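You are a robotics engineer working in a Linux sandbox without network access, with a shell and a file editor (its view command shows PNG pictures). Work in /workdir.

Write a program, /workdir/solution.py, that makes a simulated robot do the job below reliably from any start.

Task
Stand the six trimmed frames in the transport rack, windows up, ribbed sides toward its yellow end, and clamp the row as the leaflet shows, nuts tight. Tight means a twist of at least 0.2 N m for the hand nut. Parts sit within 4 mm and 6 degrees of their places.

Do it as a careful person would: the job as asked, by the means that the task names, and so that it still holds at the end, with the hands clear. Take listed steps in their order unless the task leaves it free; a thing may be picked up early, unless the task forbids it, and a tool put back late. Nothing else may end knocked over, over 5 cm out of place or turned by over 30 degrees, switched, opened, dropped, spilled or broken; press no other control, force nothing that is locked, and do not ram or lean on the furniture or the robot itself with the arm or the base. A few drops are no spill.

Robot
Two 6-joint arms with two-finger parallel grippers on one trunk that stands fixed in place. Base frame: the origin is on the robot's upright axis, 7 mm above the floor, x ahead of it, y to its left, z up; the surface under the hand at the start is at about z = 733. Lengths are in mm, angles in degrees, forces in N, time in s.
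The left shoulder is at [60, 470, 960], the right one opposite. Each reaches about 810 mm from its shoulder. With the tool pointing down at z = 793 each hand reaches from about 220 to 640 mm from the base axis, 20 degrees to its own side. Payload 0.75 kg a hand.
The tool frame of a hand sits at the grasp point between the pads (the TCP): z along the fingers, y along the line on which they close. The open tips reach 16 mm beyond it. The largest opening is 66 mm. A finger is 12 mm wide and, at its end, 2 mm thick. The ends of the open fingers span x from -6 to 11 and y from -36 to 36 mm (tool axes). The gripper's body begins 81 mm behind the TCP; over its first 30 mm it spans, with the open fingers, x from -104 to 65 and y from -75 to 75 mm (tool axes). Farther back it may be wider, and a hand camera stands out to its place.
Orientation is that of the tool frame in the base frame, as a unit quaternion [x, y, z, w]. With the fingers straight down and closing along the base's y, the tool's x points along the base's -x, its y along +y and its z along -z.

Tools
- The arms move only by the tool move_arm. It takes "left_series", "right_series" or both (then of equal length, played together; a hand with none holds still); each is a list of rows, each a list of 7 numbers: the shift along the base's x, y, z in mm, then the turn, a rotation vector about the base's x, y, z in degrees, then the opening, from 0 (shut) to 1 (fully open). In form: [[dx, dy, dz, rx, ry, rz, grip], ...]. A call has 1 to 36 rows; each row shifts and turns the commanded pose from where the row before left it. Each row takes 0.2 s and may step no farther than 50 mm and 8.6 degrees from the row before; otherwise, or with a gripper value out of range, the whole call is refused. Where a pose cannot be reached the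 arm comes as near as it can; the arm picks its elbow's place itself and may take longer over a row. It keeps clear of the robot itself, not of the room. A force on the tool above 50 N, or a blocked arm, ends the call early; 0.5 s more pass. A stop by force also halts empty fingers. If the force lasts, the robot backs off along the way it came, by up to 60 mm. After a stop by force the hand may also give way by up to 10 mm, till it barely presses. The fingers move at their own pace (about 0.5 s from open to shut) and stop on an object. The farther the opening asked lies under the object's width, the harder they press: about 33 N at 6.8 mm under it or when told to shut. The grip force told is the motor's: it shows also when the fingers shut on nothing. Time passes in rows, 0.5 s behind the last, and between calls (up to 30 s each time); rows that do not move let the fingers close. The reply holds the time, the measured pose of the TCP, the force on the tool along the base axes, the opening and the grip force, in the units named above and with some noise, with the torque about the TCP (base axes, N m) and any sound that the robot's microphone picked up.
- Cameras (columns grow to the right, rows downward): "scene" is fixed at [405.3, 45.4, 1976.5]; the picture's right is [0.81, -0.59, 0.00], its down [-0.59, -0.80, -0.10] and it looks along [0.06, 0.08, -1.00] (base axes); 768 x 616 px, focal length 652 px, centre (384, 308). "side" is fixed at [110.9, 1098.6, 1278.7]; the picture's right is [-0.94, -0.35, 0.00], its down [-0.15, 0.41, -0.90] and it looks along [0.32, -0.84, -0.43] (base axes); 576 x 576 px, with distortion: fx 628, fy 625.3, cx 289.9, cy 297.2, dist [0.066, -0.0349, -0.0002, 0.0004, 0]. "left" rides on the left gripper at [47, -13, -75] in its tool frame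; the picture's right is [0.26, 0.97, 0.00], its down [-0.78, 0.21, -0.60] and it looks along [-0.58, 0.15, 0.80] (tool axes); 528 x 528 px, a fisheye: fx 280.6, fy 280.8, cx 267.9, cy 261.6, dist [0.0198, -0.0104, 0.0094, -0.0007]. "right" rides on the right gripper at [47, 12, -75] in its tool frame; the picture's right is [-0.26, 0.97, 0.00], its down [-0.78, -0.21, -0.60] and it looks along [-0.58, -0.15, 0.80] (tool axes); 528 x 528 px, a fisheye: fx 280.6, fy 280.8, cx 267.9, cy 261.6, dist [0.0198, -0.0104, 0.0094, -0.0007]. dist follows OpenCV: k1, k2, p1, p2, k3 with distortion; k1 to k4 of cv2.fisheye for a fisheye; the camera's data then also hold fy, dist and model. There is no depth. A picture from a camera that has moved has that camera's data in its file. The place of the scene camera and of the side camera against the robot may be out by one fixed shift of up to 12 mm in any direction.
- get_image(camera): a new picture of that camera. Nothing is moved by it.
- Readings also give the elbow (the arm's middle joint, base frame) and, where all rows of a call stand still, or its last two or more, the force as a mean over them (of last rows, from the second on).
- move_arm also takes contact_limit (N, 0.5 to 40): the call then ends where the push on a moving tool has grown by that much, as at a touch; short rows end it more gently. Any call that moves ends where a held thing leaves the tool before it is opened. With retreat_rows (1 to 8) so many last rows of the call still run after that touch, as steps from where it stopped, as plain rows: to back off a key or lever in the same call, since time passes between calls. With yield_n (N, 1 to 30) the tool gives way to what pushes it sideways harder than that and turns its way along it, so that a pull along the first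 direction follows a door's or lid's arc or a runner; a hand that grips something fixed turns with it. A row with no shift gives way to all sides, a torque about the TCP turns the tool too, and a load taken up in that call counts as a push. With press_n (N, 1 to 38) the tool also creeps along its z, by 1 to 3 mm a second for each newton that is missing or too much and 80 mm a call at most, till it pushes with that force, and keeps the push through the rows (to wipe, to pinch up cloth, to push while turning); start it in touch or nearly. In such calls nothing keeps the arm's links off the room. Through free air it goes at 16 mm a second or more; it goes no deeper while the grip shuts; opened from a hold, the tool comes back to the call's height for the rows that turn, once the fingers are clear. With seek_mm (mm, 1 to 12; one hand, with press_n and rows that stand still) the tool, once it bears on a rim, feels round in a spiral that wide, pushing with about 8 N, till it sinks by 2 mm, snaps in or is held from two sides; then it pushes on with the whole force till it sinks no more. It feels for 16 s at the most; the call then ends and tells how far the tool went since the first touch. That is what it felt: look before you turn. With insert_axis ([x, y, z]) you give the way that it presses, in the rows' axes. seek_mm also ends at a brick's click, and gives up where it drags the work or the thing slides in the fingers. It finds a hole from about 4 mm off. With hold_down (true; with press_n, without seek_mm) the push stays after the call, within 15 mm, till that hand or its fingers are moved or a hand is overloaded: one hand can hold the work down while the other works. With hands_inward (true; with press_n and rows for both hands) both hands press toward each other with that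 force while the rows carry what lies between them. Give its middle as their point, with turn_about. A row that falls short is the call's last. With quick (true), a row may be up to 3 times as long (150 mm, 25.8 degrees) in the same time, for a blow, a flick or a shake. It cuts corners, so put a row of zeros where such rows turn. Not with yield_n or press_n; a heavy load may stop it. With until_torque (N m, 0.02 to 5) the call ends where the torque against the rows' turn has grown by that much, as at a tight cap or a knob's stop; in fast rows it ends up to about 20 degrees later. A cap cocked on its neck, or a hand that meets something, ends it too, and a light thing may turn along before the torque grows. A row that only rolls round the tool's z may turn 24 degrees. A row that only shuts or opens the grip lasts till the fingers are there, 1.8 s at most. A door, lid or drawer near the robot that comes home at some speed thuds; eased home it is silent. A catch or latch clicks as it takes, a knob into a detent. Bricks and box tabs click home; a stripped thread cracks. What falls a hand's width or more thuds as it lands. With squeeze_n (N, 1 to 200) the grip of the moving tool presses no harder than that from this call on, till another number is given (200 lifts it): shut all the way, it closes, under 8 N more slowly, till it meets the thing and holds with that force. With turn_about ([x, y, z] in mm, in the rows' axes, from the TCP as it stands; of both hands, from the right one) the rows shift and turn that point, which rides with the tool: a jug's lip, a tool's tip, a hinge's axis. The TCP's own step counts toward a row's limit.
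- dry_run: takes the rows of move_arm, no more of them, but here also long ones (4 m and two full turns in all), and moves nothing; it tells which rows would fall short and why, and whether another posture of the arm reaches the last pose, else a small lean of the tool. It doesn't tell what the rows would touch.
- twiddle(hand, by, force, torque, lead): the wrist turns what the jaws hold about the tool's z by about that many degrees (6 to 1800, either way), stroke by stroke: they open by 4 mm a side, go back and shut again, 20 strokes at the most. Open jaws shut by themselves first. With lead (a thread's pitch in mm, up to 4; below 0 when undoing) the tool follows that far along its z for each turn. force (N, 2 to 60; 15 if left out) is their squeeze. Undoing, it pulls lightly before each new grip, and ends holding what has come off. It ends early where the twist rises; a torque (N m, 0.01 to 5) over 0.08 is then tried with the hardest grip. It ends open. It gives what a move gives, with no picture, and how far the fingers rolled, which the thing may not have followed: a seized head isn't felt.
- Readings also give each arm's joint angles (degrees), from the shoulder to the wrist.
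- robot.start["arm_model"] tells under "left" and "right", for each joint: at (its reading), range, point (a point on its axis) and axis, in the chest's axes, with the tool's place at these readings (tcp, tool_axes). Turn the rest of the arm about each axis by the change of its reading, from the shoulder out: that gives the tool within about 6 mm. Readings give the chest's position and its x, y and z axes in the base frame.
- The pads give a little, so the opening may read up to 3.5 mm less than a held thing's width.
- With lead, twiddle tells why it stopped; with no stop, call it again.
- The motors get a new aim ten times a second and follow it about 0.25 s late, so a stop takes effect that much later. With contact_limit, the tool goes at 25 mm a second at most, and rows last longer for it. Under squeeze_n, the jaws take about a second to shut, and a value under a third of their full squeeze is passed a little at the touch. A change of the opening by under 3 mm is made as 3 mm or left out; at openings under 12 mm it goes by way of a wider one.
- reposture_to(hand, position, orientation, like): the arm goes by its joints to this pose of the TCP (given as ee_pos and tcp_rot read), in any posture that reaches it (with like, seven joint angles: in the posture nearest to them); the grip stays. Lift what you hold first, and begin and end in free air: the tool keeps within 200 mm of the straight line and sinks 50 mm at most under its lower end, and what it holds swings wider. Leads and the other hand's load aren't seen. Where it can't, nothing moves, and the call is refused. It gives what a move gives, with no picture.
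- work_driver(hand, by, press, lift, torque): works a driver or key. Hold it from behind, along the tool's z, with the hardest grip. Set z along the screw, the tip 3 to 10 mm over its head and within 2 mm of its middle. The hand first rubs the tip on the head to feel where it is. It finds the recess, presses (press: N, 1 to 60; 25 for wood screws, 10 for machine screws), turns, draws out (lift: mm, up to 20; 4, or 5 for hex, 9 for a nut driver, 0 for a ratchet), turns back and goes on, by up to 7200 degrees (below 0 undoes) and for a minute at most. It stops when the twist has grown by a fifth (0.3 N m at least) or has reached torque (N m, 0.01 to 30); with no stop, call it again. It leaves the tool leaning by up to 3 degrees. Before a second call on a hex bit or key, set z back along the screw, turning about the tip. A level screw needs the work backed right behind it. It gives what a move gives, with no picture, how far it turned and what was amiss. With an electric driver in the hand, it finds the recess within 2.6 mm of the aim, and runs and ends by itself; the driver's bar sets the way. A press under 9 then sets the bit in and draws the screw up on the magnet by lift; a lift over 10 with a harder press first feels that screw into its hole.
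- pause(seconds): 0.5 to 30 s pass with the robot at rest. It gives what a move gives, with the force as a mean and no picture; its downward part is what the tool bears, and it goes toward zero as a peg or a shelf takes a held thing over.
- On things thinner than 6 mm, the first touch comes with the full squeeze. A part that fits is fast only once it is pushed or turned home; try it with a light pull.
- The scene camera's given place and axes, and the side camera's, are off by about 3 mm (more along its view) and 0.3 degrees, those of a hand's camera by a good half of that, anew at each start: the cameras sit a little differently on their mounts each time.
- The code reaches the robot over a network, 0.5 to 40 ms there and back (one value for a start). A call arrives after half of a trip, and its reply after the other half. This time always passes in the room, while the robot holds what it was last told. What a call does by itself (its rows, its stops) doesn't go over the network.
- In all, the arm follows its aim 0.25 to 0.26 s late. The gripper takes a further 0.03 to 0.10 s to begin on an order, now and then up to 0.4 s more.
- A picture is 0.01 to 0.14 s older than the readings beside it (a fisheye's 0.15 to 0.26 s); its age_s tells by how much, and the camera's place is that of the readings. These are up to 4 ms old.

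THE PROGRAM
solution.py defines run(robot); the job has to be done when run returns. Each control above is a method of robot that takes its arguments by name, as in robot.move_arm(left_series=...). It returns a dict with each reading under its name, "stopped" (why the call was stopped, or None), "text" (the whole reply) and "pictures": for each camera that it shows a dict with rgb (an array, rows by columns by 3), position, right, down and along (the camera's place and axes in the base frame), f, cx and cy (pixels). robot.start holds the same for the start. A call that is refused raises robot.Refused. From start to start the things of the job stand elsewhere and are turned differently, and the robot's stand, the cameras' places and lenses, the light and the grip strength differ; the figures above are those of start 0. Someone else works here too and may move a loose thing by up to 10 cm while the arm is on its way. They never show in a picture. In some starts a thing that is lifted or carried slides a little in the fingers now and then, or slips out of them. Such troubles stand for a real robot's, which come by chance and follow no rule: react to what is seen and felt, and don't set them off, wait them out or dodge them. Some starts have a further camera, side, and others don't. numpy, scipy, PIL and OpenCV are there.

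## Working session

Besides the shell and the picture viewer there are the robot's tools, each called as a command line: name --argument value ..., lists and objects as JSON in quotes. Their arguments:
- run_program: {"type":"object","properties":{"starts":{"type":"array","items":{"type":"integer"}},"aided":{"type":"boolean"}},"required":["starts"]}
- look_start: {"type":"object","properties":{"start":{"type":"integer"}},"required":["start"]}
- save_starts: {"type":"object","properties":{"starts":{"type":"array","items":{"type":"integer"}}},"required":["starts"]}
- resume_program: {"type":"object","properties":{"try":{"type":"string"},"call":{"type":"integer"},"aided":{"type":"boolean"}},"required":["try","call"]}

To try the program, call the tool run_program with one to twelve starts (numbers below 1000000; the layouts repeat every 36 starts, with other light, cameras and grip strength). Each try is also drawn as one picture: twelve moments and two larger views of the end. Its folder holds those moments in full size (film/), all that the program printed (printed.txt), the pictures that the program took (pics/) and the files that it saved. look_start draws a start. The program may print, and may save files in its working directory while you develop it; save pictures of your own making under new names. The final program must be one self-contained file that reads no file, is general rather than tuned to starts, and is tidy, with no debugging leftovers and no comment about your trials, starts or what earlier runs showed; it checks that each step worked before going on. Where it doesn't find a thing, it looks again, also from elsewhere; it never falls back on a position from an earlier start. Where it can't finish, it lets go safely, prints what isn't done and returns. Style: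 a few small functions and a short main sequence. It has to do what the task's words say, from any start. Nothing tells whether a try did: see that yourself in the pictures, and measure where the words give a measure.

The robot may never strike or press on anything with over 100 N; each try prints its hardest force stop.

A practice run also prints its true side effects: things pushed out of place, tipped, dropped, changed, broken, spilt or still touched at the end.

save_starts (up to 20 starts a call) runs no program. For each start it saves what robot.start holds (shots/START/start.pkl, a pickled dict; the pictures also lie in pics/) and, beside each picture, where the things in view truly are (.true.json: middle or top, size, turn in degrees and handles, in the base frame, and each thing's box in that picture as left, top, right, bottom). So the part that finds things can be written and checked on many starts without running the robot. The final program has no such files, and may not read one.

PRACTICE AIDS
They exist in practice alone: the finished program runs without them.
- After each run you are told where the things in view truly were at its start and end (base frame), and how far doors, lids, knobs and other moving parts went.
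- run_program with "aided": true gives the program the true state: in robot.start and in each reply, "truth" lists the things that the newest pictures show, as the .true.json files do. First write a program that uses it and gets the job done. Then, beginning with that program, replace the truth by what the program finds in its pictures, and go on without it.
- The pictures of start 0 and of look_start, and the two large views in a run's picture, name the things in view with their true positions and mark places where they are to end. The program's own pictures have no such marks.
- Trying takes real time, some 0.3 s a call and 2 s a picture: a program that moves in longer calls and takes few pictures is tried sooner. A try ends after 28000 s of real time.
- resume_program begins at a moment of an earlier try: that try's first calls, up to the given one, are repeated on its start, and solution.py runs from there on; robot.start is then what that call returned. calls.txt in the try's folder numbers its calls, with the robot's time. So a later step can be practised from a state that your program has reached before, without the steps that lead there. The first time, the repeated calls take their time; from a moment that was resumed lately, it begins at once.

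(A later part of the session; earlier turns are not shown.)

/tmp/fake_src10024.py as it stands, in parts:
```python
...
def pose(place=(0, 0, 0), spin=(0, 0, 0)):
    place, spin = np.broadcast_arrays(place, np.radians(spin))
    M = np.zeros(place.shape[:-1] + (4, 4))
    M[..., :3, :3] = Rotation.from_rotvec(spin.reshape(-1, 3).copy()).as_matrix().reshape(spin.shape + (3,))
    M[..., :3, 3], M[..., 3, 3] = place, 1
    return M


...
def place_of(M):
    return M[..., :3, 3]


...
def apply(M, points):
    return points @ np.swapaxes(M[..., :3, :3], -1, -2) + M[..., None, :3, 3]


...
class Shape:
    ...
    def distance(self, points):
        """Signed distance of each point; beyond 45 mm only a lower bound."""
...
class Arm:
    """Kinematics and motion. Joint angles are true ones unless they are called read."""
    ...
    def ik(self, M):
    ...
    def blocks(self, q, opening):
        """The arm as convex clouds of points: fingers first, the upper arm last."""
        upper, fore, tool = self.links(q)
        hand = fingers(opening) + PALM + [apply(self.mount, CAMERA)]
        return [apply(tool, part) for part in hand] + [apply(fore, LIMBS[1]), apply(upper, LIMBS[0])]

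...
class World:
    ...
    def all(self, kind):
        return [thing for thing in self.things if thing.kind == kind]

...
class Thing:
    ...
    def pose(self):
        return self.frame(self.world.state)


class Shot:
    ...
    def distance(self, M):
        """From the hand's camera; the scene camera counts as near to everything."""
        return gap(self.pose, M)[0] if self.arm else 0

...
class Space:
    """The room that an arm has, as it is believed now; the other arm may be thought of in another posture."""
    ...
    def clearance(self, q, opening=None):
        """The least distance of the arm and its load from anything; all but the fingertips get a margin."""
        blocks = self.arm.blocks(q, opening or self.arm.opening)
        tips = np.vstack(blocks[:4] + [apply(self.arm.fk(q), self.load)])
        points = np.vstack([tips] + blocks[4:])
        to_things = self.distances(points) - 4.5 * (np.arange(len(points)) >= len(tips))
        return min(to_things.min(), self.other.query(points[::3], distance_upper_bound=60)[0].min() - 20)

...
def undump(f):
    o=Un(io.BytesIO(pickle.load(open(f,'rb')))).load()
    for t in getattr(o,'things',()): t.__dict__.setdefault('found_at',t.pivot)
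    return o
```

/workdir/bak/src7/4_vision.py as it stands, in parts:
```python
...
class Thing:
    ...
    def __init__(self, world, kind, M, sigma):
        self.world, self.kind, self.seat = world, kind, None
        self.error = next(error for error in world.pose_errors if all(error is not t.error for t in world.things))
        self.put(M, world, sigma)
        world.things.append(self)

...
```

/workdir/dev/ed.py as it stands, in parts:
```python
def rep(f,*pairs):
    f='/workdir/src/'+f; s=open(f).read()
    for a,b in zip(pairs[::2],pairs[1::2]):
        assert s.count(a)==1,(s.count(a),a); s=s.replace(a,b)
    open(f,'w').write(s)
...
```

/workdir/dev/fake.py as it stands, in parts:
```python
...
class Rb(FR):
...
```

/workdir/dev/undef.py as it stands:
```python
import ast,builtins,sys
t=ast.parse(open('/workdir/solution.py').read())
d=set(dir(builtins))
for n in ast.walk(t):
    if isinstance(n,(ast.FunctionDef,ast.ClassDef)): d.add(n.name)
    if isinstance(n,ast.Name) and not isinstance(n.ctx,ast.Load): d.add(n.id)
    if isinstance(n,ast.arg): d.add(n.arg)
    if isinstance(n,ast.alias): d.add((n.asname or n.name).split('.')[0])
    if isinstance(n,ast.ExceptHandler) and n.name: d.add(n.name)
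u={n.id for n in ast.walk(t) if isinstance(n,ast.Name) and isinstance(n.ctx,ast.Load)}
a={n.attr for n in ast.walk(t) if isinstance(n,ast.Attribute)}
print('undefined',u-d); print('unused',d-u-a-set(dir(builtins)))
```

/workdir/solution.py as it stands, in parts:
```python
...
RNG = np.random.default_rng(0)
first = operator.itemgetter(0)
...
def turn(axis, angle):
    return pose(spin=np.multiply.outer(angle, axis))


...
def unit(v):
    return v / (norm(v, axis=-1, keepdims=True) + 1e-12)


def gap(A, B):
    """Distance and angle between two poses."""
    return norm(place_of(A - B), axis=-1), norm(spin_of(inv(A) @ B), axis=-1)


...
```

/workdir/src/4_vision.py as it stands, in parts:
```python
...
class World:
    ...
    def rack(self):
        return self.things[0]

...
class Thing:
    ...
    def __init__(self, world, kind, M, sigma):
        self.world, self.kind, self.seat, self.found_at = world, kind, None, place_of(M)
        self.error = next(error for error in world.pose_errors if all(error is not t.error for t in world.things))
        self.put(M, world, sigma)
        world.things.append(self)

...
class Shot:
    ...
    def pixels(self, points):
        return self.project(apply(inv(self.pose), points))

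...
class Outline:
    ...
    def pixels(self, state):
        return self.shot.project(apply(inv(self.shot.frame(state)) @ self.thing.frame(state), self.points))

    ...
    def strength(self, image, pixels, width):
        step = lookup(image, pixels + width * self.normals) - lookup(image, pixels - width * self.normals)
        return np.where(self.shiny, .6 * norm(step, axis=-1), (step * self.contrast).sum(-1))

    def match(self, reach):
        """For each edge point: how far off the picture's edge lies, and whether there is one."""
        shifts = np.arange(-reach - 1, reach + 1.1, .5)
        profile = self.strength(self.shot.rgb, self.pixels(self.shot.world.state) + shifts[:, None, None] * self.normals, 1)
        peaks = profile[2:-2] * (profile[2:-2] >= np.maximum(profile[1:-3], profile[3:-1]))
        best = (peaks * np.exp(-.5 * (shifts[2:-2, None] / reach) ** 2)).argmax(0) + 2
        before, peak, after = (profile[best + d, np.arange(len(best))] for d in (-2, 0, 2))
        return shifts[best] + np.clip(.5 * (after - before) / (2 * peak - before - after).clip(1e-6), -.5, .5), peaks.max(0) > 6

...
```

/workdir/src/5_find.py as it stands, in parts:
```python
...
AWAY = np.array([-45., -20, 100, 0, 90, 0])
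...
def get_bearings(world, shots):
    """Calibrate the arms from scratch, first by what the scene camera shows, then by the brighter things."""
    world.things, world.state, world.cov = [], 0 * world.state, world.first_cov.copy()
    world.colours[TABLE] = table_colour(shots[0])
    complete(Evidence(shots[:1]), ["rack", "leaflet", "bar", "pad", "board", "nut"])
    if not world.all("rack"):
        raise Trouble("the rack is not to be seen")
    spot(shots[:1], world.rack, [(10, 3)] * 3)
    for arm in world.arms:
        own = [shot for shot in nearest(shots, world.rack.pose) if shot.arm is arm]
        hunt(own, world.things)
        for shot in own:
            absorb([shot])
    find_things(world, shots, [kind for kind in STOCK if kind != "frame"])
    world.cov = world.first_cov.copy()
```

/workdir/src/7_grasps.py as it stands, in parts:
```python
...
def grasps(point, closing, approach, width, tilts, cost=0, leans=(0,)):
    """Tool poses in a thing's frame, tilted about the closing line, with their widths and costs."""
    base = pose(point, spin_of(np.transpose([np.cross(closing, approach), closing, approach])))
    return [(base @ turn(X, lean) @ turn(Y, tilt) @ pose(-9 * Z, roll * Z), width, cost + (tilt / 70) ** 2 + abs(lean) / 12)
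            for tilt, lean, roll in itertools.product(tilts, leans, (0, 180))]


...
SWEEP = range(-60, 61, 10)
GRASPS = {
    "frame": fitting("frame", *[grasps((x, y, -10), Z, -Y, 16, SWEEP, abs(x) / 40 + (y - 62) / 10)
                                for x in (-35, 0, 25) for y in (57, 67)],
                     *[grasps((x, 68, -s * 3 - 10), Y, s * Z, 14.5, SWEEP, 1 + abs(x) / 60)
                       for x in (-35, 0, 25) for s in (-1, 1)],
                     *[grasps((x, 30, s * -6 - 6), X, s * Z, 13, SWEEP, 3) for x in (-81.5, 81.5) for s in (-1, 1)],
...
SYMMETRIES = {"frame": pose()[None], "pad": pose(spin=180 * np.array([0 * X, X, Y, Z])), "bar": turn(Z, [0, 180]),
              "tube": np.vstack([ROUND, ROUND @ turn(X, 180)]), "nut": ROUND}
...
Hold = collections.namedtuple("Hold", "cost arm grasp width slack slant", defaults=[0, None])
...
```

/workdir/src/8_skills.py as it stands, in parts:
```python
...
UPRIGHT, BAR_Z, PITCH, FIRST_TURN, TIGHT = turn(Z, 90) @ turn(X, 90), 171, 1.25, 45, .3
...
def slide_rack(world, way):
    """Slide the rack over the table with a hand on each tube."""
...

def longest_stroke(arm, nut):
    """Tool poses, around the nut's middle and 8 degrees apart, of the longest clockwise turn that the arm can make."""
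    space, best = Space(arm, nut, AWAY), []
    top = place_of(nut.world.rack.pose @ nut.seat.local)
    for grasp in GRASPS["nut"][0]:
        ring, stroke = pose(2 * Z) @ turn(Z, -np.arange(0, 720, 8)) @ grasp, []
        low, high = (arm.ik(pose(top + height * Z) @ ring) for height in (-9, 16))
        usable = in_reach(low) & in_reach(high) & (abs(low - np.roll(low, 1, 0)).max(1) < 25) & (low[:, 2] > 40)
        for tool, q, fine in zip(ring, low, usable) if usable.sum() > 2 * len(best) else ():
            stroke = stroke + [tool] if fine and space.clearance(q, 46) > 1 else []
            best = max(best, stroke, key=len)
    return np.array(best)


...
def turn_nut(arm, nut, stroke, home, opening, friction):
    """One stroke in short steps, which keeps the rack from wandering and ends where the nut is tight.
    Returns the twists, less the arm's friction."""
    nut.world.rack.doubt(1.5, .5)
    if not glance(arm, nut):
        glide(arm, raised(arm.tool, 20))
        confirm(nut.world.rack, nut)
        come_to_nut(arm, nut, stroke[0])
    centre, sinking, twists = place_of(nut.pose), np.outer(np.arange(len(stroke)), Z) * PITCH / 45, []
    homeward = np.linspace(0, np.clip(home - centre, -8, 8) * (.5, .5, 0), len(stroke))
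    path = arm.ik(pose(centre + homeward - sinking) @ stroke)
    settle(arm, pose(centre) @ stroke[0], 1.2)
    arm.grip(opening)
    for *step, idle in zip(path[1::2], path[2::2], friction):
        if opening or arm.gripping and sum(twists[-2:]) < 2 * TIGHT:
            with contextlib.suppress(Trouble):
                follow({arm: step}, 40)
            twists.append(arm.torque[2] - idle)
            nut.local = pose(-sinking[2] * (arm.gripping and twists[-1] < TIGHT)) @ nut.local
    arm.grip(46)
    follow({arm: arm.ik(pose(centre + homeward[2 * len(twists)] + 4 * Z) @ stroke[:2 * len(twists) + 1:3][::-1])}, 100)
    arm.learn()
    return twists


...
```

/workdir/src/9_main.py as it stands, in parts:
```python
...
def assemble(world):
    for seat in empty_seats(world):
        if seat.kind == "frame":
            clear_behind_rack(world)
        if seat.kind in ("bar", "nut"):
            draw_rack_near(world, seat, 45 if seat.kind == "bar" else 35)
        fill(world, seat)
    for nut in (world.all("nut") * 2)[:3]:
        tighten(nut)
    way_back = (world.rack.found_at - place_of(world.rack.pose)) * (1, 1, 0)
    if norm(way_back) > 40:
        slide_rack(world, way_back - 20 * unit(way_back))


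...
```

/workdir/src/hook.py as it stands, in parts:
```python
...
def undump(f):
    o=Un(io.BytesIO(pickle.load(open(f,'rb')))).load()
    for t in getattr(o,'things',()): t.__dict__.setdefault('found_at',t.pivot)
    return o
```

```bash
cd /workdir && ls; ls tries 2>/dev/null | tail -12; cat dev/racktrack.py; cat dev/ov.sh; cat dev/lg.sh; df -h . | tail -1
```

```text
bak
dev
mk.sh
pics
runs
shots
solution.py
src
start0
exec(open('/workdir/dev/lib.py').read())
class Un(Un):
    def persistent_load(s,n): return None if 'imread' in n else eval(n)
for r in sys.argv[1:]:
    last=None; print(r)
    for f in sorted(glob.glob(f'/workdir/runs/{r}/v*.rec')):
        w,shots,t,d,who=rec(f); R=Dev.rack; k=(*R['centre'],R['yaw'])
        if last is None or np.abs(np.subtract(k,last)).max()>1: print(' ',f[-10:-4],who[0],t.kind,k,end=';'); last=k
    print()
#!/bin/bash
# one line per seat
for r in "$@"; do echo "== $r"; python3 - $r <<'P'
import sys,re
o=''
for l in open('/workdir/runs/%s/log.txt'%sys.argv[1]):
    m=re.match(r'\[(\d+) (\d+)s \S+\] +(\S+) ?(.*)',l)
    if not m: continue
    n,t,k,r=m.groups(); w=r.split()
    if k=='CHECKPOINT' and r!='survey': o+='|%s@%s '%(re.sub(r'\W','',w[0])[:2],n)
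    elif k=='TAKE': o+=re.search('left|right',r)[0][0].upper()+' '
    elif k=='poke': o+='%.0f '%float(w[0])
    elif k in('SLIDE','RAKE'): o+='<%s %s> '%(k,r[:5])
    elif k=='rub': o+='~'
    elif k=='thread': o+='r%.0f '%float(w[2])
    elif k=='stroke': o+='!' if w[1]=='True' else '.'
    elif k=='sits' and w[0]=='False': o+='NOSIT '
    elif k=='TROUBLE': o+='\n  %s TROUBLE %s\n'%(n,r.replace('; the commanded pose is now the measured one','').replace('assemble ',''))
    elif k=='END': o+='END %ss %s'%(t,r)
print(o)
P
done
#!/bin/bash
awk -v a=${2:-0} -v b=${3:-999999} '{n=substr($1,2)+0} n>=a&&n<=b' /workdir/runs/$1/log.txt | sed -E 's/^\[([0-9]+) [^]]*\]/\1/; s/ +/ /g; s/\[ /[/g; s/\. /'" "'/g; s/\.\]/]/g; s/-0( |\])/0\1/g; s/^[0-9]+ v/v/' | cut -c1-${W:-190}
/dev/vda        252G   12G   71G  14% /
```

```bash
cd /workdir && ls runs | tail -12; for r in $(ls runs | grep 031); do python3 dev/racktrack.py $r | sed -E 's/ +/ /g' | cut -c1-900; done
```

```text
029_start14
030_start14
031_start75
031_start76
031_start80
031_start82
031_start85
031_start87
031_start88
031_start92
031_start96
031_start98
031_start75
 0055_1 look_around rack (537.0, -63.0, 826.0, 104.0);
031_start76
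 0055_1 look_around rack (532.0, -22.0, 831.0, -103.0); 1028_7 sits rack (530.0, -22.0, 831.0, -103.0); 1165_8 turn_nut nut (528.0, -20.0, 831.0, -102.0); 1193_0 turn_nut nut (530.0, -20.0, 831.0, -103.0);
031_start80
 0055_1 look_around rack (585.0, -24.0, 826.0, -90.0);
031_start82
 0055_1 look_around rack (477.0, -32.0, 837.0, -83.0); 1052_5 turn_nut nut (475.0, -31.0, 837.0, -83.0);
031_start85
 0055_1 look_around rack (570.0, 7.0, 825.0, -73.0); 0966_0 sits nut (568.0, 7.0, 825.0, -73.0); 1388_5 turn_nut nut (568.0, 5.0, 825.0, -74.0); 1491_2 turn_nut nut (588.0, -23.0, 825.0, -76.0);
031_start87
 0055_1 look_around rack (585.0, -22.0, 826.0, -80.0);
031_start88
 0055_1 look_around rack (574.0, -140.0, 843.0, -106.0); 0733_6 sits rack (578.0, -137.0, 843.0, -107.0);
031_start92
 0056_1 look_around rack (490.0, 141.0, 826.0, -86.0); 0962_0 turn_nut nut (489.0, 143.0, 826.0, -86.0); 1293_1 turn_nut nut (491.0, 142.0, 826.0, -85.0);
031_start96
 0055_1 look_around rack (608.0, -192.0, 827.0, -83.0);
031_start98
 0055_1 look_around rack (616.0, 55.0, 837.0, -98.0); 0668_1 sits rack (619.0, 55.0, 837.0, -99.0); 0951_5 sits rack (537.0, 56.0, 837.0, -99.0); 1086_4 sits rack (535.0, 56.0, 837.0, -99.0); 1409_2 turn_nut nut (533.0, 56.0, 837.0, -100.0); 1515_9 turn_nut nut (535.0, 55.0, 837.0, -99.0);Traceback (most recent call last):
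  File "/workdir/dev/racktrack.py", line 8, in <module>
    if last is None or np.abs(np.subtract(k,last)).max()>1: print(' ',f[-10:-4],who[0],t.kind,k,end=';'); last=k
                                                                                ~~~^^^
IndexError: list index out of range
Traceback (most recent call last):
  File "/workdir/dev/racktrack.py", line 8, in <module>
    if last is None or np.abs(np.subtract(k,last)).max()>1: print(' ',f[-10:-4],who[0],t.kind,k,end=';'); last=k
                                                                                ~~~^^^
IndexError: list index out of range
Traceback (most recent call last):
  File "/workdir/dev/racktrack.py", line 8, in <module>
    if last is None or np.abs(np.subtract(k,last)).max()>1: print(' ',f[-10:-4],who[0],t.kind,k,end=';'); last=k
                                                                                ~~~^^^
IndexError: list index out of range
Traceback (most recent call last):
  File "/workdir/dev/racktrack.py", line 8, in <module>
    if last is None or np.abs(np.subtract(k,last)).max()>1: print(' ',f[-10:-4],who[0],t.kind,k,end=';'); last=k
                                                                                ~~~^^^
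IndexError: list index out of range
Traceback (most recent call last):
  File "/workdir/dev/racktrack.py", line 8, in <module>
    if last is None or np.abs(np.subtract(k,last)).max()>1: print(' ',f[-10:-4],who[0],t.kind,k,end=';'); last=k
                                                                                ~~~^^^
IndexError: list index out of range
Traceback (most recent call last):
  File "/workdir/dev/racktrack.py", line 8, in <module>
    if last is None or np.abs(np.subtract(k,last)).max()>1: print(' ',f[-10:-4],who[0],t.kind,k,end=';'); last=k
                                                                                ~~~^^^
IndexError: list index out of range
Traceback (most recent call last):
  File "/workdir/dev/racktrack.py", line 8, in <module>
    if last is None or np.abs(np.subtract(k,last)).max()>1: print(' ',f[-10:-4],who[0],t.kind,k,end=';'); last=k
                                                                                ~~~^^^
IndexError: list index out of range
```

```bash
cd /workdir && sed -i 's/who\[0\]/who[:1]/' dev/racktrack.py; for r in $(ls runs | grep 031); do python3 dev/racktrack.py $r | sed -E 's/ +/ /g; s/\.0//g' | cut -c1-900; done; W=170 dev/lg.sh 031_start85 1370 1560
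```

```text
031_start75
 0055_1 ['look_around'] rack (537, -63, 826, 104); 0779_4 [] rack (528, -63, 826, 103); 0942_6 ['sits'] rack (528, -61, 826, 103); 1165_1 ['turn_nut'] nut (528, -63, 826, 103);
031_start76
 0055_1 ['look_around'] rack (532, -22, 831, -103); 1028_7 ['sits'] rack (530, -22, 831, -103); 1165_8 ['turn_nut'] nut (528, -20, 831, -102); 1193_0 ['turn_nut'] nut (530, -20, 831, -103);
031_start80
 0055_1 ['look_around'] rack (585, -24, 826, -90); 0774_3 [] rack (568, -26, 826, -92); 0978_8 ['sits'] rack (566, -26, 826, -92); 1449_1 ['turn_nut'] nut (564, -26, 826, -92);
031_start82
 0055_1 ['look_around'] rack (477, -32, 837, -83); 1052_5 ['turn_nut'] nut (475, -31, 837, -83);
031_start85
 0055_1 ['look_around'] rack (570, 7, 825, -73); 0966_0 ['sits'] nut (568, 7, 825, -73); 1388_5 ['turn_nut'] nut (568, 5, 825, -74); 1491_2 ['turn_nut'] nut (588, -23, 825, -76); 1681_5 [] rack (579, -9, 825, -76);
031_start87
 0055_1 ['look_around'] rack (585, -22, 826, -80); 0757_9 [] rack (530, -23, 826, -82); 0913_7 ['sits'] rack (529, -21, 826, -82); 1170_9 ['turn_nut'] nut (527, -21, 826, -82); 1627_4 [] rack (542, -25, 826, -82);
031_start88
 0055_1 ['look_around'] rack (574, -140, 843, -106); 0733_6 ['sits'] rack (578, -137, 843, -107); 0903_7 [] rack (515, -134, 843, -107); 1167_0 ['turn_nut'] nut (514, -132, 843, -107); 1265_8 ['turn_nut'] nut (516, -132, 843, -107); 1751_9 [] rack (559, -141, 843, -108);
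031_start92
 0056_1 ['look_around'] rack (490, 141, 826, -86); 0962_0 ['turn_nut'] nut (489, 143, 826, -86); 1293_1 ['turn_nut'] nut (491, 142, 826, -85);
031_start96
 0055_1 ['look_around'] rack (608, -192, 827, -83); 0732_7 [] rack (603, -195, 827, -85); 0819_7 [] rack (594, -196, 827, -86); 0893_7 ['sits'] rack (592, -196, 827, -86); 0965_8 ['sits'] rack (590, -197, 827, -86); 1241_6 ['turn_nut'] nut (588, -196, 827, -86);
031_start98
 0055_1 ['look_around'] rack (616, 55, 837, -98); 0668_1 ['sits'] rack (619, 55, 837, -99); 0951_5 ['sits'] rack (537, 56, 837, -99); 1086_4 ['sits'] rack (535, 56, 837, -99); 1409_2 ['turn_nut'] nut (533, 56, 837, -100); 1515_9 ['turn_nut'] nut (535, 55, 837, -99); 1619_6 [] rack (596, 58, 837, -100);
1372 stroke 15 False z 188.9 [168 -1.2 190 ] 0 161.0 T 13 3 10 13 19 9 15
v1374_4 turn_nut r nut 0.98 moved 0.7 0.2 err [3 -0.9 -1.1 0 0 0 ]
1386 stroke 15 False z 188.5 [167.7 0.8 190 ] 0 51.0 T 6 -8 -4 5 0 -3 8
v1388_5 turn_nut r nut 0.98 moved 1.3 0.4 err [3.4 0.5 -0.4 0 0 0 ]
1399 stroke 15 False z 188.2 [167.4 -0.2 189 ] 0 -61.0 T 3 -2 1 1 11 -3 3
v1401_6 turn_nut r nut 0.98 moved 0.7 0.1 err [3.2 -0.3 -0.7 0 0 0 ]
1412 stroke 15 False z 188.0 [167.7 0.8 189 ] 0 187.0 T 10 -3 1 6 3 -1 -1
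v1414_7 turn_nut r nut 0.98 moved 0.2 0.1 err [3.3 -0.5 -1.1 0 0 0 ]
1425 stroke 15 False z 187.5 [167.7 0.8 189 ] 0 74.0 T 7 -6 1 1 11 -3 -1
v1427_8 turn_nut r nut 0.98 moved 0.2 0.0 err [3.4 -0.4 -0.5 0 0 0 ]
1439 stroke 15 False z 187.2 [167.7 0.8 188 ] 0 -37.0 T 17 2 1 0 6 -1 3
v1441_9 turn_nut r nut 0.98 moved 1.2 0.2 err [2.5 0.1 -0.9 0 0 0 ]
1452 stroke 15 False z 186.8 [168.7 0.5 188 ] 0 211.0 T 6 0 1 4 6 5 32
v1454_0 turn_nut r nut 0.98 moved 0.1 0.0 err [2.2 -0.1 -0.2 0 0 0 ]
1461 stroke 15 True z 186.8 [168.7 0.5 187 ] 0 97.0 T 52 66
1462 TIGHT
1462 CHECKPOINT tighten
v1467_1 turn_nut l nut 0.93 moved 1.6 0.1 err [-0.1 1 0.4 0 0 0 ]
1489 stroke 41 False z 187.4 [-167.7 -0.8 187 ] 0 238.0 T 4 6 4 2 6 2 5 2 1 1 4 5 3 3 7 16 21 27 33 25
v1491_2 turn_nut l nut 0.01 moved 0.0 0.0 err [0 -0.4 0.4 0 0 0 ]
v1501_3 turn_nut ll rack 0.83++ moved 33.9 2.9 err [6.2 1.6 -1.8 0 0 -0.9]
v1501_4 turn_nut ll nut 0.90 moved 0.1 0.0 err [-0.1 -0.3 0.7 0 0 0 ]
1502 TROUBLE the left arm has no room at its goal @ turn_nut come_to_nut go travel route
1502 WITHDRAW left None
1503 WITHDRAW right None
1503 CHECKPOINT survey
v1556_5 look_around srr rack 0.79 moved 0.8 0.2 err [6.7 2.3 -1.8 0 0 -0.7]
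1556 FOUND ra7/0 fr2/1 fr1/0 fr1/0 fr1/0 fr1/0 fr2/0 pa1/0 pa1/0 tu1/0 tu2/0 ba0/0 nu0/0 nu2/0 le27/0 bo4/0
1556 CHECKPOINT tighten
```

```bash
cd /workdir && ls runs/031_start85 | grep -v '^v\|^im\|^ck' ; sed -n '1462,1493p' runs/031_start85/calls.txt | cut -c1-260; W=170 dev/lg.sh 031_start85 960 1250 | grep -v '^v'
```

```text
calls.txt
film
film.png
log.txt
pics
printed.txt
solution.py
1462 2792.4 s move_arm
1463 2797.4 s move_arm
1464 2799.3 s move_arm
1465 2804.4 s move_arm
1466 2805.5 s pause
1467 2805.5 s get_image
1468 2808.0 s move_arm
1469 2809.3 s move_arm
1470 2810.5 s move_arm
1471 2811.6 s move_arm
1472 2812.7 s move_arm
1473 2813.8 s move_arm
1474 2815.0 s move_arm
1475 2816.2 s move_arm
1476 2817.3 s move_arm
1477 2818.4 s move_arm
1478 2819.6 s move_arm
1479 2820.7 s move_arm
1480 2821.8 s move_arm
1481 2822.9 s move_arm
1482 2824.1 s move_arm
1483 2825.2 s move_arm
1484 2826.3 s move_arm
1485 2827.5 s move_arm
1486 2828.6 s move_arm
1487 2829.7 s move_arm
1488 2830.8 s move_arm
1489 2834.4 s move_arm
1490 2835.4 s pause
1491 2835.4 s get_image
1492 2838.3 s move_arm
1493 2840.2 s move_arm
966 sits True [168.8 0.5 193.8] true [168 -1.2 195 ] 0 66.0
966 FILLED nut cpu 382 mem 326
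966 CHECKPOINT tighten
997 stroke 41 False z 194.9 [-168 1.2 195 ] 0 222.0 T 5 5 1 5 6 3 3 3 3 6 0 6 1 6 2 3 4 3 4 7
1027 stroke 41 False z 193.8 [-168 1.2 195 ] 0 222.0 T 3 -4 5 2 0 1 4 0 -3 2 6 0 3 0 2 -3 0 0 1 -2
1053 stroke 41 False z 192.7 [-168 1.2 194 ] 0 -99.0 T 0 2 3 2 1 2 0 4 1 2 7 -3 3 2 3 6 1 4 1 -4
1079 stroke 41 False z 191.6 [-168 1.2 193 ] 0 -58.0 T 0 -1 3 0 2 2 4 3 0 0 5 0 6 -6 3 6 1 0 1 -2
1105 stroke 41 False z 190.5 [-168 1.2 191 ] 0 -15.0 T 0 5 3 -1 -3 -1 -1 3 3 0 5 0 1 -1 5 2 -2 2 3 -4
1132 stroke 41 False z 189.5 [-168 1.2 190 ] 0 23.0 T -3 -5 3 0 0 0 -1 0 1 0 9 -3 6 0 3 3 1 0 -1 -4
1158 stroke 41 False z 188.2 [-168 1.2 189 ] 0 64.0 T -1 2 4 2 1 2 4 0 2 1 9 -1 1 0 6 5 1 4 -3 -5
1178 stroke 41 True z 187.6 [-168 1.2 188 ] 0 104.0 T 2 6 9 0 0 2 3 1 0 -3 4 11 32 48
1185 stroke 41 True z 187.5 [-168 1.2 187 ] 0 242.0 T 74
1186 TIGHT
1186 CHECKPOINT tighten
1201 stroke 15 False z 193.6 [168 -1.2 195 ] 0 66.0 T 21 27 13 4 8 22 19
1214 stroke 15 False z 193.2 [168 -1.2 195 ] 0 66.0 T 6 -4 1 3 9 -1 7
1227 stroke 15 False z 192.9 [168 -1.2 194 ] 0 -46.0 T 5 1 -1 1 9 -1 8
1240 stroke 15 False z 192.5 [168 -1.2 194 ] 0 203.0 T -3 -6 4 3 10 -10 4
```

```bash
cd /workdir && ls runs/031_start85/pics | head -3; ls runs/031_start85/pics | wc -l; cat dev/lib.py; cat dev/rv.py | head -30
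```

```text
000_left.json
000_left.png
000_right.json
480
import sys,glob,json,pickle,os
os.environ['OPENBLAS_NUM_THREADS']='1'
src=''.join(open(f).read() for f in sorted(glob.glob('/workdir/src/[1-9]_*.py')))+open('/workdir/src/hook.py').read()
_f='/tmp/fake_src%d.py'%os.getpid(); open(_f,'w').write(src); exec(compile(src,_f,'exec'))
cv2.setNumThreads(1)
def log(*a): pass
Dev.save=False
def load(f):
    if isinstance(f,int): f=sorted(glob.glob(f'/workdir/runs/*_start{f}/survey.pkl'))[-1]
    w,shots,truth=undump(f)
    for s in shots: s.jitter=w.jitter if hasattr(w,'jitter') else w.jitters[0] if hasattr(w,'jitters') else s.jitter; s.rgb=cv2.GaussianBlur(np.float32(s.rgb),(0,0),.7) if not hasattr(s,"clear") else np.float32(s.rgb); s.clear=s.clear_view()
    Dev.truth=truth
    return w,shots,truth
HAVE=sorted({int(f.split('start')[1].split('/')[0]) for f in glob.glob('/workdir/runs/*/survey.pkl')})
class FR:
    def __init__(s,i): s.start=pickle.load(open(f'/workdir/shots/{i%36}/start.pkl','rb')); s.t=0
_load=load
def load(f):
    w0,shots,truth=_load(f); w=World(FR(0))
    for s in shots:
        s.jitter=w.jitters[0]; s.world=w; s.arm=s.arm and w.arms[w0.arms.index(s.arm)]; s.postures={w.arms[w0.arms.index(a)]:p for a,p in s.postures.items()}
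    return w,shots,truth
def fake_world(i):
    w=World(FR(i)); th={}
    for f in glob.glob(f'/workdir/shots/{i}/pics/*.true.json'):
        for t in json.load(open(f))['things']:
            if t['name'] in NAMES and abs(t['centre'][1])<750: th[t['name'],tuple(t['centre'])]=true_pose(t)
    th=sorted(th.values(),key=lambda p:p[0]!='rack'); R=th[0][1]
    w.state[w.height]=R[2,3]-740
    for k,M in th: Thing(w,k,M,[1,1,0,0,0,1])
    w.area=Delaunay(np.vstack([apply(t.pose,t.shape.corners)[:,:2]+d for t in w.things for d in((-15,0),(0,50),(0,-50))]))
    if not w.all('leaflet'):
        R=R@turn(Z,180*(R[1,0]>0)); Thing(w,'leaflet',R@pose((-25,225,0))@resting('leaflet',60),[1,1,0,0,0,1])
    for a in w.arms: a.read=a.wanted=AWAY; a.command=a.fk(AWAY)
    return w
_fw=fake_world; _try_out=try_out
def fake_world(i):
    w=_fw(i); f=f'/workdir/shots/{i}/leaflet.npy'; t=w.all('leaflet')[0]
    if abs(abs((inv(w.rack.pose)@t.pose)[1,3])-225)>.01: return w
    if not os.path.exists(f):
        class Rb(FR):
            def pause(s,**k): return s.start
            def get_image(s,**k): return s.start
        w.robot=Rb(i); s=Shot(w); w.colours[TABLE]=table_colour(s); w.things.remove(t); _spot([s],w.rack,[(0,0)]); r=max((_try_out([s],'leaflet',pose(RNG.normal(size=3)*(20,25,0)+(50,0,0))@pose(place_of(t.pose))@turn(Z,RNG.normal()*6)@pose(-place_of(t.pose))@t.pose if k>2 else Evidence([s]).search(SHAPES['leaflet'],resting('leaflet',60),[])[1]) for k in range(40)),key=first); print('leaflet',i,r[:2],place_of(inv(w.rack.pose)@r[2])); np.save(f,inv(w.rack.pose)@r[2]); return fake_world(i)
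    t.put(w.rack.pose@np.load(f),w,ON_TABLE); return w
def rec(f):
    if not os.path.exists(f): r,n=f.split(':'); f=sorted(glob.glob(f'/workdir/runs/{r[:3]}_start{r[4:]}/v{n}*.rec'))[0]
    w,shots,thing,doubts,Dev.truth,Dev.rack,who=undump(f); return w,shots,thing,doubts,who
def zoom(shot,thing,size=620,gamma=.55,margin=25,dots=True):
    w=shot.world; P=shot.pixels(apply(thing.pose,thing.shape.points)).clip(0,528); c=(P.min(0)+P.max(0))/2; h=np.ptp(P,axis=0).max()/2+margin; k=size/2/h
    A=np.array([[k,0,size/2-k*c[0]],[0,k,size/2-k*c[1]]]); im=cv2.warpAffine((255*(shot.rgb[:,:,::-1]/255)**gamma).astype(np.uint8),A,(size,size),flags=cv2.INTER_CUBIC)
    for o in outlines_of([shot],w.things) if dots else ():
        for p,ok in zip(o.pixels(w.state),o.fitting()):
            x,y=np.round(A@[*p,1]).astype(int)
            if 1<x<size and 1<y<size: im[y-1:y+2,x-1:x+2]=((0,255,255) if ok else (255,0,255) if thing.kind=='nut' else (0,0,255)) if o.thing is thing else ((255,255,0) if ok else (255,0,128))
    m=cv2.warpAffine(shot.clear,A,(size,size)); im[cv2.morphologyEx(m,cv2.MORPH_GRADIENT,np.ones((2,2)))>0]=(255,128,0)
    return im
def sheet(rows,f='/tmp/m.png'):
    n=max(map(len,rows)); cv2.imwrite(f,np.vstack([np.hstack(r+[0*r[0]]*(n-len(r))) for r in rows]))
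exec(open('/workdir/dev/lib.py').read())
rows=[]
for f in sys.argv[1:]:
    w,shots,t,doubts,who=rec(f); e0=terr(t); fit=_spot(shots,t,doubts); print(f,who,t.kind,'%.2f'%fit,e0,terr(t))
    rows.append([zoom(s,t,int(os.environ.get('S',620))) for s in shots])
if os.environ.get('C'): a=sum(rows,[]); c=int(os.environ['C']); rows=[a[i:i+c] for i in range(0,len(a),c)]
sheet(rows)
```

```bash
cd /workdir && cat > /tmp/a.py <<'E'
exec(open('/workdir/dev/lib.py').read())
for ck in (966,1462):
    w=undump(f'/workdir/runs/031_start85/ck{ck}.pkl')
    nut=w.all('nut')[0]; arm=w.arms[0]
    s=longest_stroke(arm,nut); print(len(s), 'tilt',np.degrees(np.arccos(-s[0][2,2])))
    Q=arm.ik(pose(place_of(nut.pose))@s); sp=Space(arm,nut,AWAY)
    for q in Q[::2]:
        B=arm.blocks(q,46); best=min((t.shape.distance(apply(inv(t.pose),b)).min(),t.kind,i) for t in w.things if t is not nut for i,b in enumerate(B))
        print(q.round(),round(sp.clearance(q,46),1),best)
E
python3 /tmp/a.py
```

```text
41 tilt 1.2074182697257333e-06
[ 33.  47.  41.  -0.  93. 161.] 12.6 (np.float64(12.567268896646402), 'bar', 0)
[ 33.  47.  41.  -0.  93. 145.] 14.0 (np.float64(13.97103839751243), 'bar', 0)
[ 33.  47.  41.  -0.  93. 129.] 13.7 (np.float64(13.65009375800657), 'bar', 0)
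[ 33.  47.  41.  -0.  93. 113.] 12.3 (np.float64(12.308339946986072), 'bar', 0)
[33. 47. 41. -0. 93. 97.] 11.9 (np.float64(11.920083037163476), 'bar', 0)
[33. 47. 41. -0. 93. 81.] 11.9 (np.float64(11.924358895514347), 'bar', 0)
[33. 47. 41. -0. 93. 65.] 12.0 (np.float64(11.983344889966133), 'bar', 0)
[33. 47. 41. -0. 93. 49.] 12.1 (np.float64(12.144487395851229), 'bar', 0)
[33. 47. 41. -0. 93. 33.] 12.3 (np.float64(12.304038672035745), 'bar', 0)
[33. 47. 41. -0. 93. 17.] 11.9 (np.float64(11.9210052224028), 'bar', 1)
[33. 47. 41. -0. 93.  1.] 11.9 (np.float64(11.883415838261033), 'bar', 1)
[ 33.  47.  41.   0.  93. -15.] 12.3 (np.float64(12.250216487306897), 'bar', 1)
[ 33.  47.  41.   0.  93. -31.] 13.6 (np.float64(13.641781623964347), 'bar', 1)
[ 33.  47.  41.   0.  93. -47.] 14.0 (np.float64(13.974184826440757), 'bar', 1)
[ 33.  47.  41.   0.  93. -63.] 12.6 (np.float64(12.607882061980963), 'bar', 1)
[ 33.  47.  41.   0.  93. -79.] 11.9 (np.float64(11.921615943498926), 'bar', 1)
[ 33.  47.  41.   0.  93. -95.] 11.9 (np.float64(11.91713895208438), 'bar', 1)
[  33.   47.   41.    0.   93. -111.] 11.9 (np.float64(11.943640368750607), 'bar', 1)
[  33.   47.   41.    0.   93. -127.] 12.1 (np.float64(12.104916223941245), 'bar', 1)
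[  33.   47.   41.    0.   93. -143.] 12.3 (np.float64(12.264350234500625), 'bar', 1)
[  33.   47.   41.    0.   93. -159.] 12.0 (np.float64(11.979744343989694), 'bar', 0)
41 tilt 1.2074182697257333e-06
[ 34.  46.  43.  -0.  91. 162.] 5.9 (np.float64(5.880151680060932), 'bar', 0)
[ 34.  46.  43.  -0.  91. 146.] 8.4 (np.float64(8.393452745829789), 'bar', 0)
[ 34.  46.  43.  -0.  91. 130.] 8.0 (np.float64(7.951828836125412), 'bar', 0)
[ 34.  46.  43.  -0.  91. 114.] 5.4 (np.float64(5.437642628471844), 'bar', 0)
[34. 46. 43. -0. 91. 98.] 4.6 (np.float64(4.560078959535758), 'bar', 0)
[34. 46. 43. -0. 91. 82.] 4.6 (np.float64(4.569318650934641), 'bar', 0)
[34. 46. 43. -0. 91. 66.] 4.6 (np.float64(4.631006407096947), 'bar', 0)
[34. 46. 43. -0. 91. 50.] 4.8 (np.float64(4.7777354462482435), 'bar', 0)
[34. 46. 43. -0. 91. 34.] 4.9 (np.float64(4.920923544344987), 'bar', 0)
[34. 46. 43. -0. 91. 18.] 4.7 (np.float64(4.684039893932828), 'bar', 1)
[34. 46. 43. -0. 91.  2.] 4.5 (np.float64(4.53700954998895), 'bar', 1)
[ 34.  46.  43.   0.  91. -14.] 5.2 (np.float64(5.222500730724578), 'bar', 1)
[ 34.  46.  43.   0.  91. -30.] 7.8 (np.float64(7.846862123136503), 'bar', 1)
[ 34.  46.  43.   0.  91. -46.] 8.5 (np.float64(8.478252935048326), 'bar', 1)
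[ 34.  46.  43.   0.  91. -62.] 6.1 (np.float64(6.062740346064691), 'bar', 1)
[ 34.  46.  43.   0.  91. -78.] 4.6 (np.float64(4.562829401548813), 'bar', 1)
[ 34.  46.  43.   0.  91. -94.] 4.5 (np.float64(4.549296092492298), 'bar', 1)
[  34.   46.   43.    0.   91. -110.] 4.6 (np.float64(4.594790054849682), 'bar', 1)
[  34.   46.   43.    0.   91. -126.] 4.7 (np.float64(4.740938962112068), 'bar', 1)
[  34.   46.   43.    0.   91. -142.] 4.9 (np.float64(4.886078142644237), 'bar', 1)
[  34.   46.   43.    0.   91. -158.] 4.8 (np.float64(4.80705176022362), 'bar', 0)
```

```bash
cd /workdir/src && PYTHONPATH=../dev python3 - <<'E'
from ed import *
rep('4_vision.py', "self.world, self.kind, self.seat, self.found_at = world, kind, None, place_of(M)", "self.world, self.kind, self.seat = world, kind, None")
rep('5_find.py', "    world.cov = world.first_cov.copy()\n", "    world.cov, world.rack_home = world.first_cov.copy(), place_of(world.rack.pose)\n")
rep('9_main.py', """    way_back = (world.rack.found_at - place_of(world.rack.pose)) * (1, 1, 0)
    if norm(way_back) > 40:
        slide_rack(world, way_back - 20 * unit(way_back))
""", "    return_rack(world)\n")
rep('8_skills.py', """def longest_stroke(arm, nut):""", '''def return_rack(world):
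    """Push the rack back toward where it stood, as far as the hands reach."""
    for short in (8, 16, 24):
        way = (world.rack_home - place_of(world.rack.pose)) * (1, 1, 0)
        if norm(way) > 35:
            slide_rack(world, way - short * unit(way))


def longest_stroke(arm, nut):''',
"""    centre, sinking, twists = place_of(nut.pose), np.outer(np.arange(len(stroke)), Z) * PITCH / 45, []
""", """    centre, twists = place_of(nut.pose) + 10 * Z * bool(opening), []
    sinking = np.outer(np.arange(len(stroke)), Z) * PITCH / 45
""",
"homeward[2 * len(twists)] + 4 * Z)", "homeward[2 * len(twists)] + 6 * Z)")
rep('hook.py', "    for t in getattr(o,'things',()): t.__dict__.setdefault('found_at',t.pivot)\n", "    if getattr(o,'things',()): o.__dict__.setdefault('rack_home',getattr(o.rack,'found_at',o.rack.pivot))\n")
E
cd .. && ./mk.sh && python3 dev/undef.py; awk 'length>120' solution.py | wc -l; awk 'length>125' solution.py | wc -l; wc solution.py; grep -n "open(\|import " solution.py
```

```text
undefined set()
unused {'run', '__init__', '_'}
15
2
 1729 10201 82110 solution.py
6:import collections
7:import contextlib
8:import copy
9:import itertools
10:import operator
12:import cv2
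13:import numpy as np
14:from numpy.linalg import inv, norm
15:from scipy.spatial import Delaunay, cKDTree
16:from scipy.spatial.transform import Rotation
```

```bash
cd /workdir/src && awk 'length>120 {print FILENAME":"FNR": "$0}' [1-9]_*.py
```

```text
4_vision.py:217:         profile = self.strength(self.shot.rgb, self.pixels(self.shot.world.state) + shifts[:, None, None] * self.normals, 1)
4_vision.py:221:         return shifts[best] + np.clip(.5 * (after - before) / (2 * peak - before - after).clip(1e-6), -.5, .5), peaks.max(0) > 6
5_find.py:91:             x, y, angle = RNG.normal(size=(3, kept, 30)) * RNG.random((3, kept, 30)) * (np.arange(30) > 0) * 120 / used ** .5
5_find.py:137:     """Fit a thing to the edges near a pose; returns by how many points the fitting edges lead, their share, the pose."""
5_find.py:176:     """Confirm each loose thing where it was, or else find it anew, and add missing ones, which may be in these seats."""
6_paths.py:125:     """The free arm and the posture whose picture, with those taken, would leave least doubt about the thing's corners."""
7_grasps.py:6:     return [(base @ turn(X, lean) @ turn(Y, tilt) @ pose(-9 * Z, roll * Z), width, cost + (tilt / 70) ** 2 + abs(lean) / 12)
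7_grasps.py:27:     "pad": fitting("pad", grasps((0, 0, 33), X, -Z, 18, SWEEP), grasps((0, 80, 37), X, -unit(Y + Z), 18, range(-30, 31, 5)),
7_grasps.py:106:     tools = poses[which] @ RNG.choice(SYMMETRIES[thing.kind], len(which)) @ np.array([hold.grasp for hold in holds])[drawn]
7_grasps.py:119:     """Changes from one of these holds of an arm to one of those, in the air or by way of the table, the cheapest first."""
7_grasps.py:147:     return [Hold(cost / 4, arm, grasp, width) for arm in thing.world.arms for grasp, width, cost in zip(*GRASPS[thing.kind])]
8_skills.py:186:     for thing in sorted(loose, key=lambda thing: ((inv(rack) @ thing.pose)[0, 3] > 0, gap(thing.pose, rack @ seat.local)[0])):
8_skills.py:191:             plans = [(takes[key].cost + leaves[key].cost, takes[key]) for key in takes if key in leaves] + [(99, easiest)]
8_skills.py:250:     """Give the nut a first turn and a light pull: on its thread it holds the hand down, or else the rack comes along."""
8_skills.py:402:     """Turn a nut down until a fresh stroke meets its twist at once; a stroke with open fingers tells the arm's friction."""
```

```bash
cd /workdir/src && PYTHONPATH=../dev python3 - <<'E'
from ed import *
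rep('4_vision.py', """        shifts = np.arange(-reach - 1, reach + 1.1, .5)
        profile = self.strength(self.shot.rgb, self.pixels(self.shot.world.state) + shifts[:, None, None] * self.normals, 1)
""", """        shifts, pixels = np.arange(-reach - 1, reach + 1.1, .5), self.pixels(self.shot.world.state)
        profile = self.strength(self.shot.rgb, pixels + shifts[:, None, None] * self.normals, 1)
""",
"""        return shifts[best] + np.clip(.5 * (after - before) / (2 * peak - before - after).clip(1e-6), -.5, .5), peaks.max(0) > 6
""", """        fraction = np.clip(.5 * (after - before) / (2 * peak - before - after).clip(1e-6), -.5, .5)
        return shifts[best] + fraction, peaks.max(0) > 6
""")
rep('5_find.py', """            x, y, angle = RNG.normal(size=(3, kept, 30)) * RNG.random((3, kept, 30)) * (np.arange(30) > 0) * 120 / used ** .5
""", """            spread = (np.arange(30) > 0) * 120 / used ** .5
            x, y, angle = RNG.normal(size=(3, kept, 30)) * RNG.random((3, kept, 30)) * spread
""",
'"""Fit a thing to the edges near a pose; returns by how many points the fitting edges lead, their share, the pose."""',
'"""Fit a thing to the edges near a pose; returns a score, the share of edges that fit, and the pose."""',
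'"""Confirm each loose thing where it was, or else find it anew, and add missing ones, which may be in these seats."""',
'"""Confirm each loose thing where it was or find it anew, and add missing ones, which may be in these seats."""')
rep('6_paths.py', '''"""The free arm and the posture whose picture, with those taken, would leave least doubt about the thing's corners."""''',
'''"""The free arm and the posture whose picture, with those taken, would leave least doubt about the thing."""''')
rep('7_grasps.py', """    return [(base @ turn(X, lean) @ turn(Y, tilt) @ pose(-9 * Z, roll * Z), width, cost + (tilt / 70) ** 2 + abs(lean) / 12)
            for tilt, lean, roll in itertools.product(tilts, leans, (0, 180))]
""", """    return [(base @ turn(X, lean) @ turn(Y, tilt) @ pose(-9 * Z, roll * Z), width,
             cost + (tilt / 70) ** 2 + abs(lean) / 12)
            for tilt, lean, roll in itertools.product(tilts, leans, (0, 180))]
""",
"""18, SWEEP), grasps((0, 80, 37)""", """18, SWEEP),
                   grasps((0, 80, 37)""",
"""    tools = poses[which] @ RNG.choice(SYMMETRIES[thing.kind], len(which)) @ np.array([hold.grasp for hold in holds])[drawn]
""", """    ways_round = RNG.choice(SYMMETRIES[thing.kind], len(which))
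    tools = poses[which] @ ways_round @ np.array([hold.grasp for hold in holds])[drawn]
""",
'"""Changes from one of these holds of an arm to one of those, in the air or by way of the table, the cheapest first."""',
'"""Changes from one of these holds to one of those, in the air or by way of the table, the cheapest first."""',
"""    return [Hold(cost / 4, arm, grasp, width) for arm in thing.world.arms for grasp, width, cost in zip(*GRASPS[thing.kind])]
""", """    return [Hold(cost / 4, arm, grasp, width)
            for arm in thing.world.arms for grasp, width, cost in zip(*GRASPS[thing.kind])]
""")
rep('8_skills.py', """    for thing in sorted(loose, key=lambda thing: ((inv(rack) @ thing.pose)[0, 3] > 0, gap(thing.pose, rack @ seat.local)[0])):
""", """    loose.sort(key=lambda thing: ((inv(rack) @ thing.pose)[0, 3] > 0, gap(thing.pose, rack @ seat.local)[0]))
    for thing in loose:
""",
"""            plans = [(takes[key].cost + leaves[key].cost, takes[key]) for key in takes if key in leaves] + [(99, easiest)]
""", """            plans = [(hold.cost + leaves[key].cost, hold) for key, hold in takes.items() if key in leaves]
            plans.append((99, easiest))
""",
'"""Give the nut a first turn and a light pull: on its thread it holds the hand down, or else the rack comes along."""',
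'"""Give the nut a first turn and a light pull: on its thread it holds the hand down or the rack comes along."""',
'''"""Turn a nut down until a fresh stroke meets its twist at once; a stroke with open fingers tells the arm's friction."""''',
'''"""Turn a nut down until a fresh stroke meets its twist at once; an idle stroke tells the arm's friction."""''')
E
cd .. && ./mk.sh && python3 dev/undef.py; awk 'length>120' solution.py | wc -l; K="frame bar nut" timeout 500 python3 dev/fake.py "[12]" 2>&1 | tail -5 | cut -c1-300
```

```text
undefined set()
unused {'run', '_', '__init__'}
0
Traceback (most recent call last):
  File "/workdir/dev/fake.py", line 53, in <module>
    y=(w.rack.found_at-place_of(w.rack.pose))*(1,1,0)
       ^^^^^^^^^^^^^^^
AttributeError: 'Thing' object has no attribute 'found_at'
```

```bash
cd /workdir && sed -n 40,62p dev/fake.py
```

```text
    def next_exchanges(*a,**k): rs=_be(*a,**k); r=rs and rs[0]; V.append('EX '+(str(r.in_air)+' %.1f '%r.cost+hd(r.old,r.pose)+' > '+hd(r.new,r.pose) if r else "none")); return rs
V=[]
KINDS=os.environ.get('K','frame pad tube bar nut').split()
note=Arm.note
for st in eval(sys.argv[1]):
    Arm.note=note; w=fake_world(st); w.robot=Rb(st); Arm.note=lambda s,r:None; out=[]; t0=time.time(); RNG=np.random.default_rng(int(os.environ.get('SEED',0)))
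    for a in w.arms: a.read=a.wanted=AWAY; a.command=a.fk(AWAY); Shot(w,a)
    for seat in SEATS+[None]:
        out.append(' '+(seat.kind[0] if seat else ''))
        V.clear()
        try:
            if not seat:
                for n in w.all('nut')*('nut' in KINDS): tighten(n)
                y=(w.rack.found_at-place_of(w.rack.pose))*(1,1,0)
                if norm(y)>40: slide_rack(w,y-20*unit(y))
                for a in w.arms: travel(a,AWAY)
                continue
            if seat.kind=='frame' and 'nut' in KINDS: clear_behind_rack(w)
            if seat.kind in('bar','nut'): draw_rack_near(w,seat,45 if seat.kind=='bar' else 35)
            if seat.kind in KINDS: fill(w,seat); continue
        except Trouble as e: V and print(*V[:9],sep='\n'); out.append('XXX<%s @%s>'%(e,' '.join(f.name for f in traceback.extract_tb(e.__traceback__)[1:4])))
        if not seat or all(t.seat for t in w.all(seat.kind)): continue
        thing=next((a.held for a in w.arms if a.held),None) or min((t for t in w.all(seat.kind) if not t.seat),key=lambda t:gap(t.pose,w.rack.pose@seat.local)[0])
```

```bash
cd /workdir && python3 - <<'E'
s=open('dev/fake.py').read()
s=s.replace("""                y=(w.rack.found_at-place_of(w.rack.pose))*(1,1,0)
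                if norm(y)>40: slide_rack(w,y-20*unit(y))
""","""                return_rack(w); out.append(' off%.0f'%norm(w.rack_home-place_of(w.rack.pose)))
""").replace("w.robot=Rb(st); Arm.note","w.rack_home=place_of(w.rack.pose); w.robot=Rb(st); Arm.note")
open('dev/fake.py','w').write(s)
E
K="bar nut" timeout 560 python3 dev/fake.py "[15,16,26]" 2>&1 | tail -5 | cut -c1-300
```

```text
15  f f f f f f p p t t b<-55:-55>L@1/0 nL nLR Tl41Tr21<47:47> off8 29/455
16  f f f f f f p p t t bR@0/0 n<-70:-70>L nR Tl12Tr43<62:62> off8 30/429
26  f f f f f f p p t t b<-85:-85>L@0/0 nL nLR Tl41Tr20<77:77> off8 26/469
```

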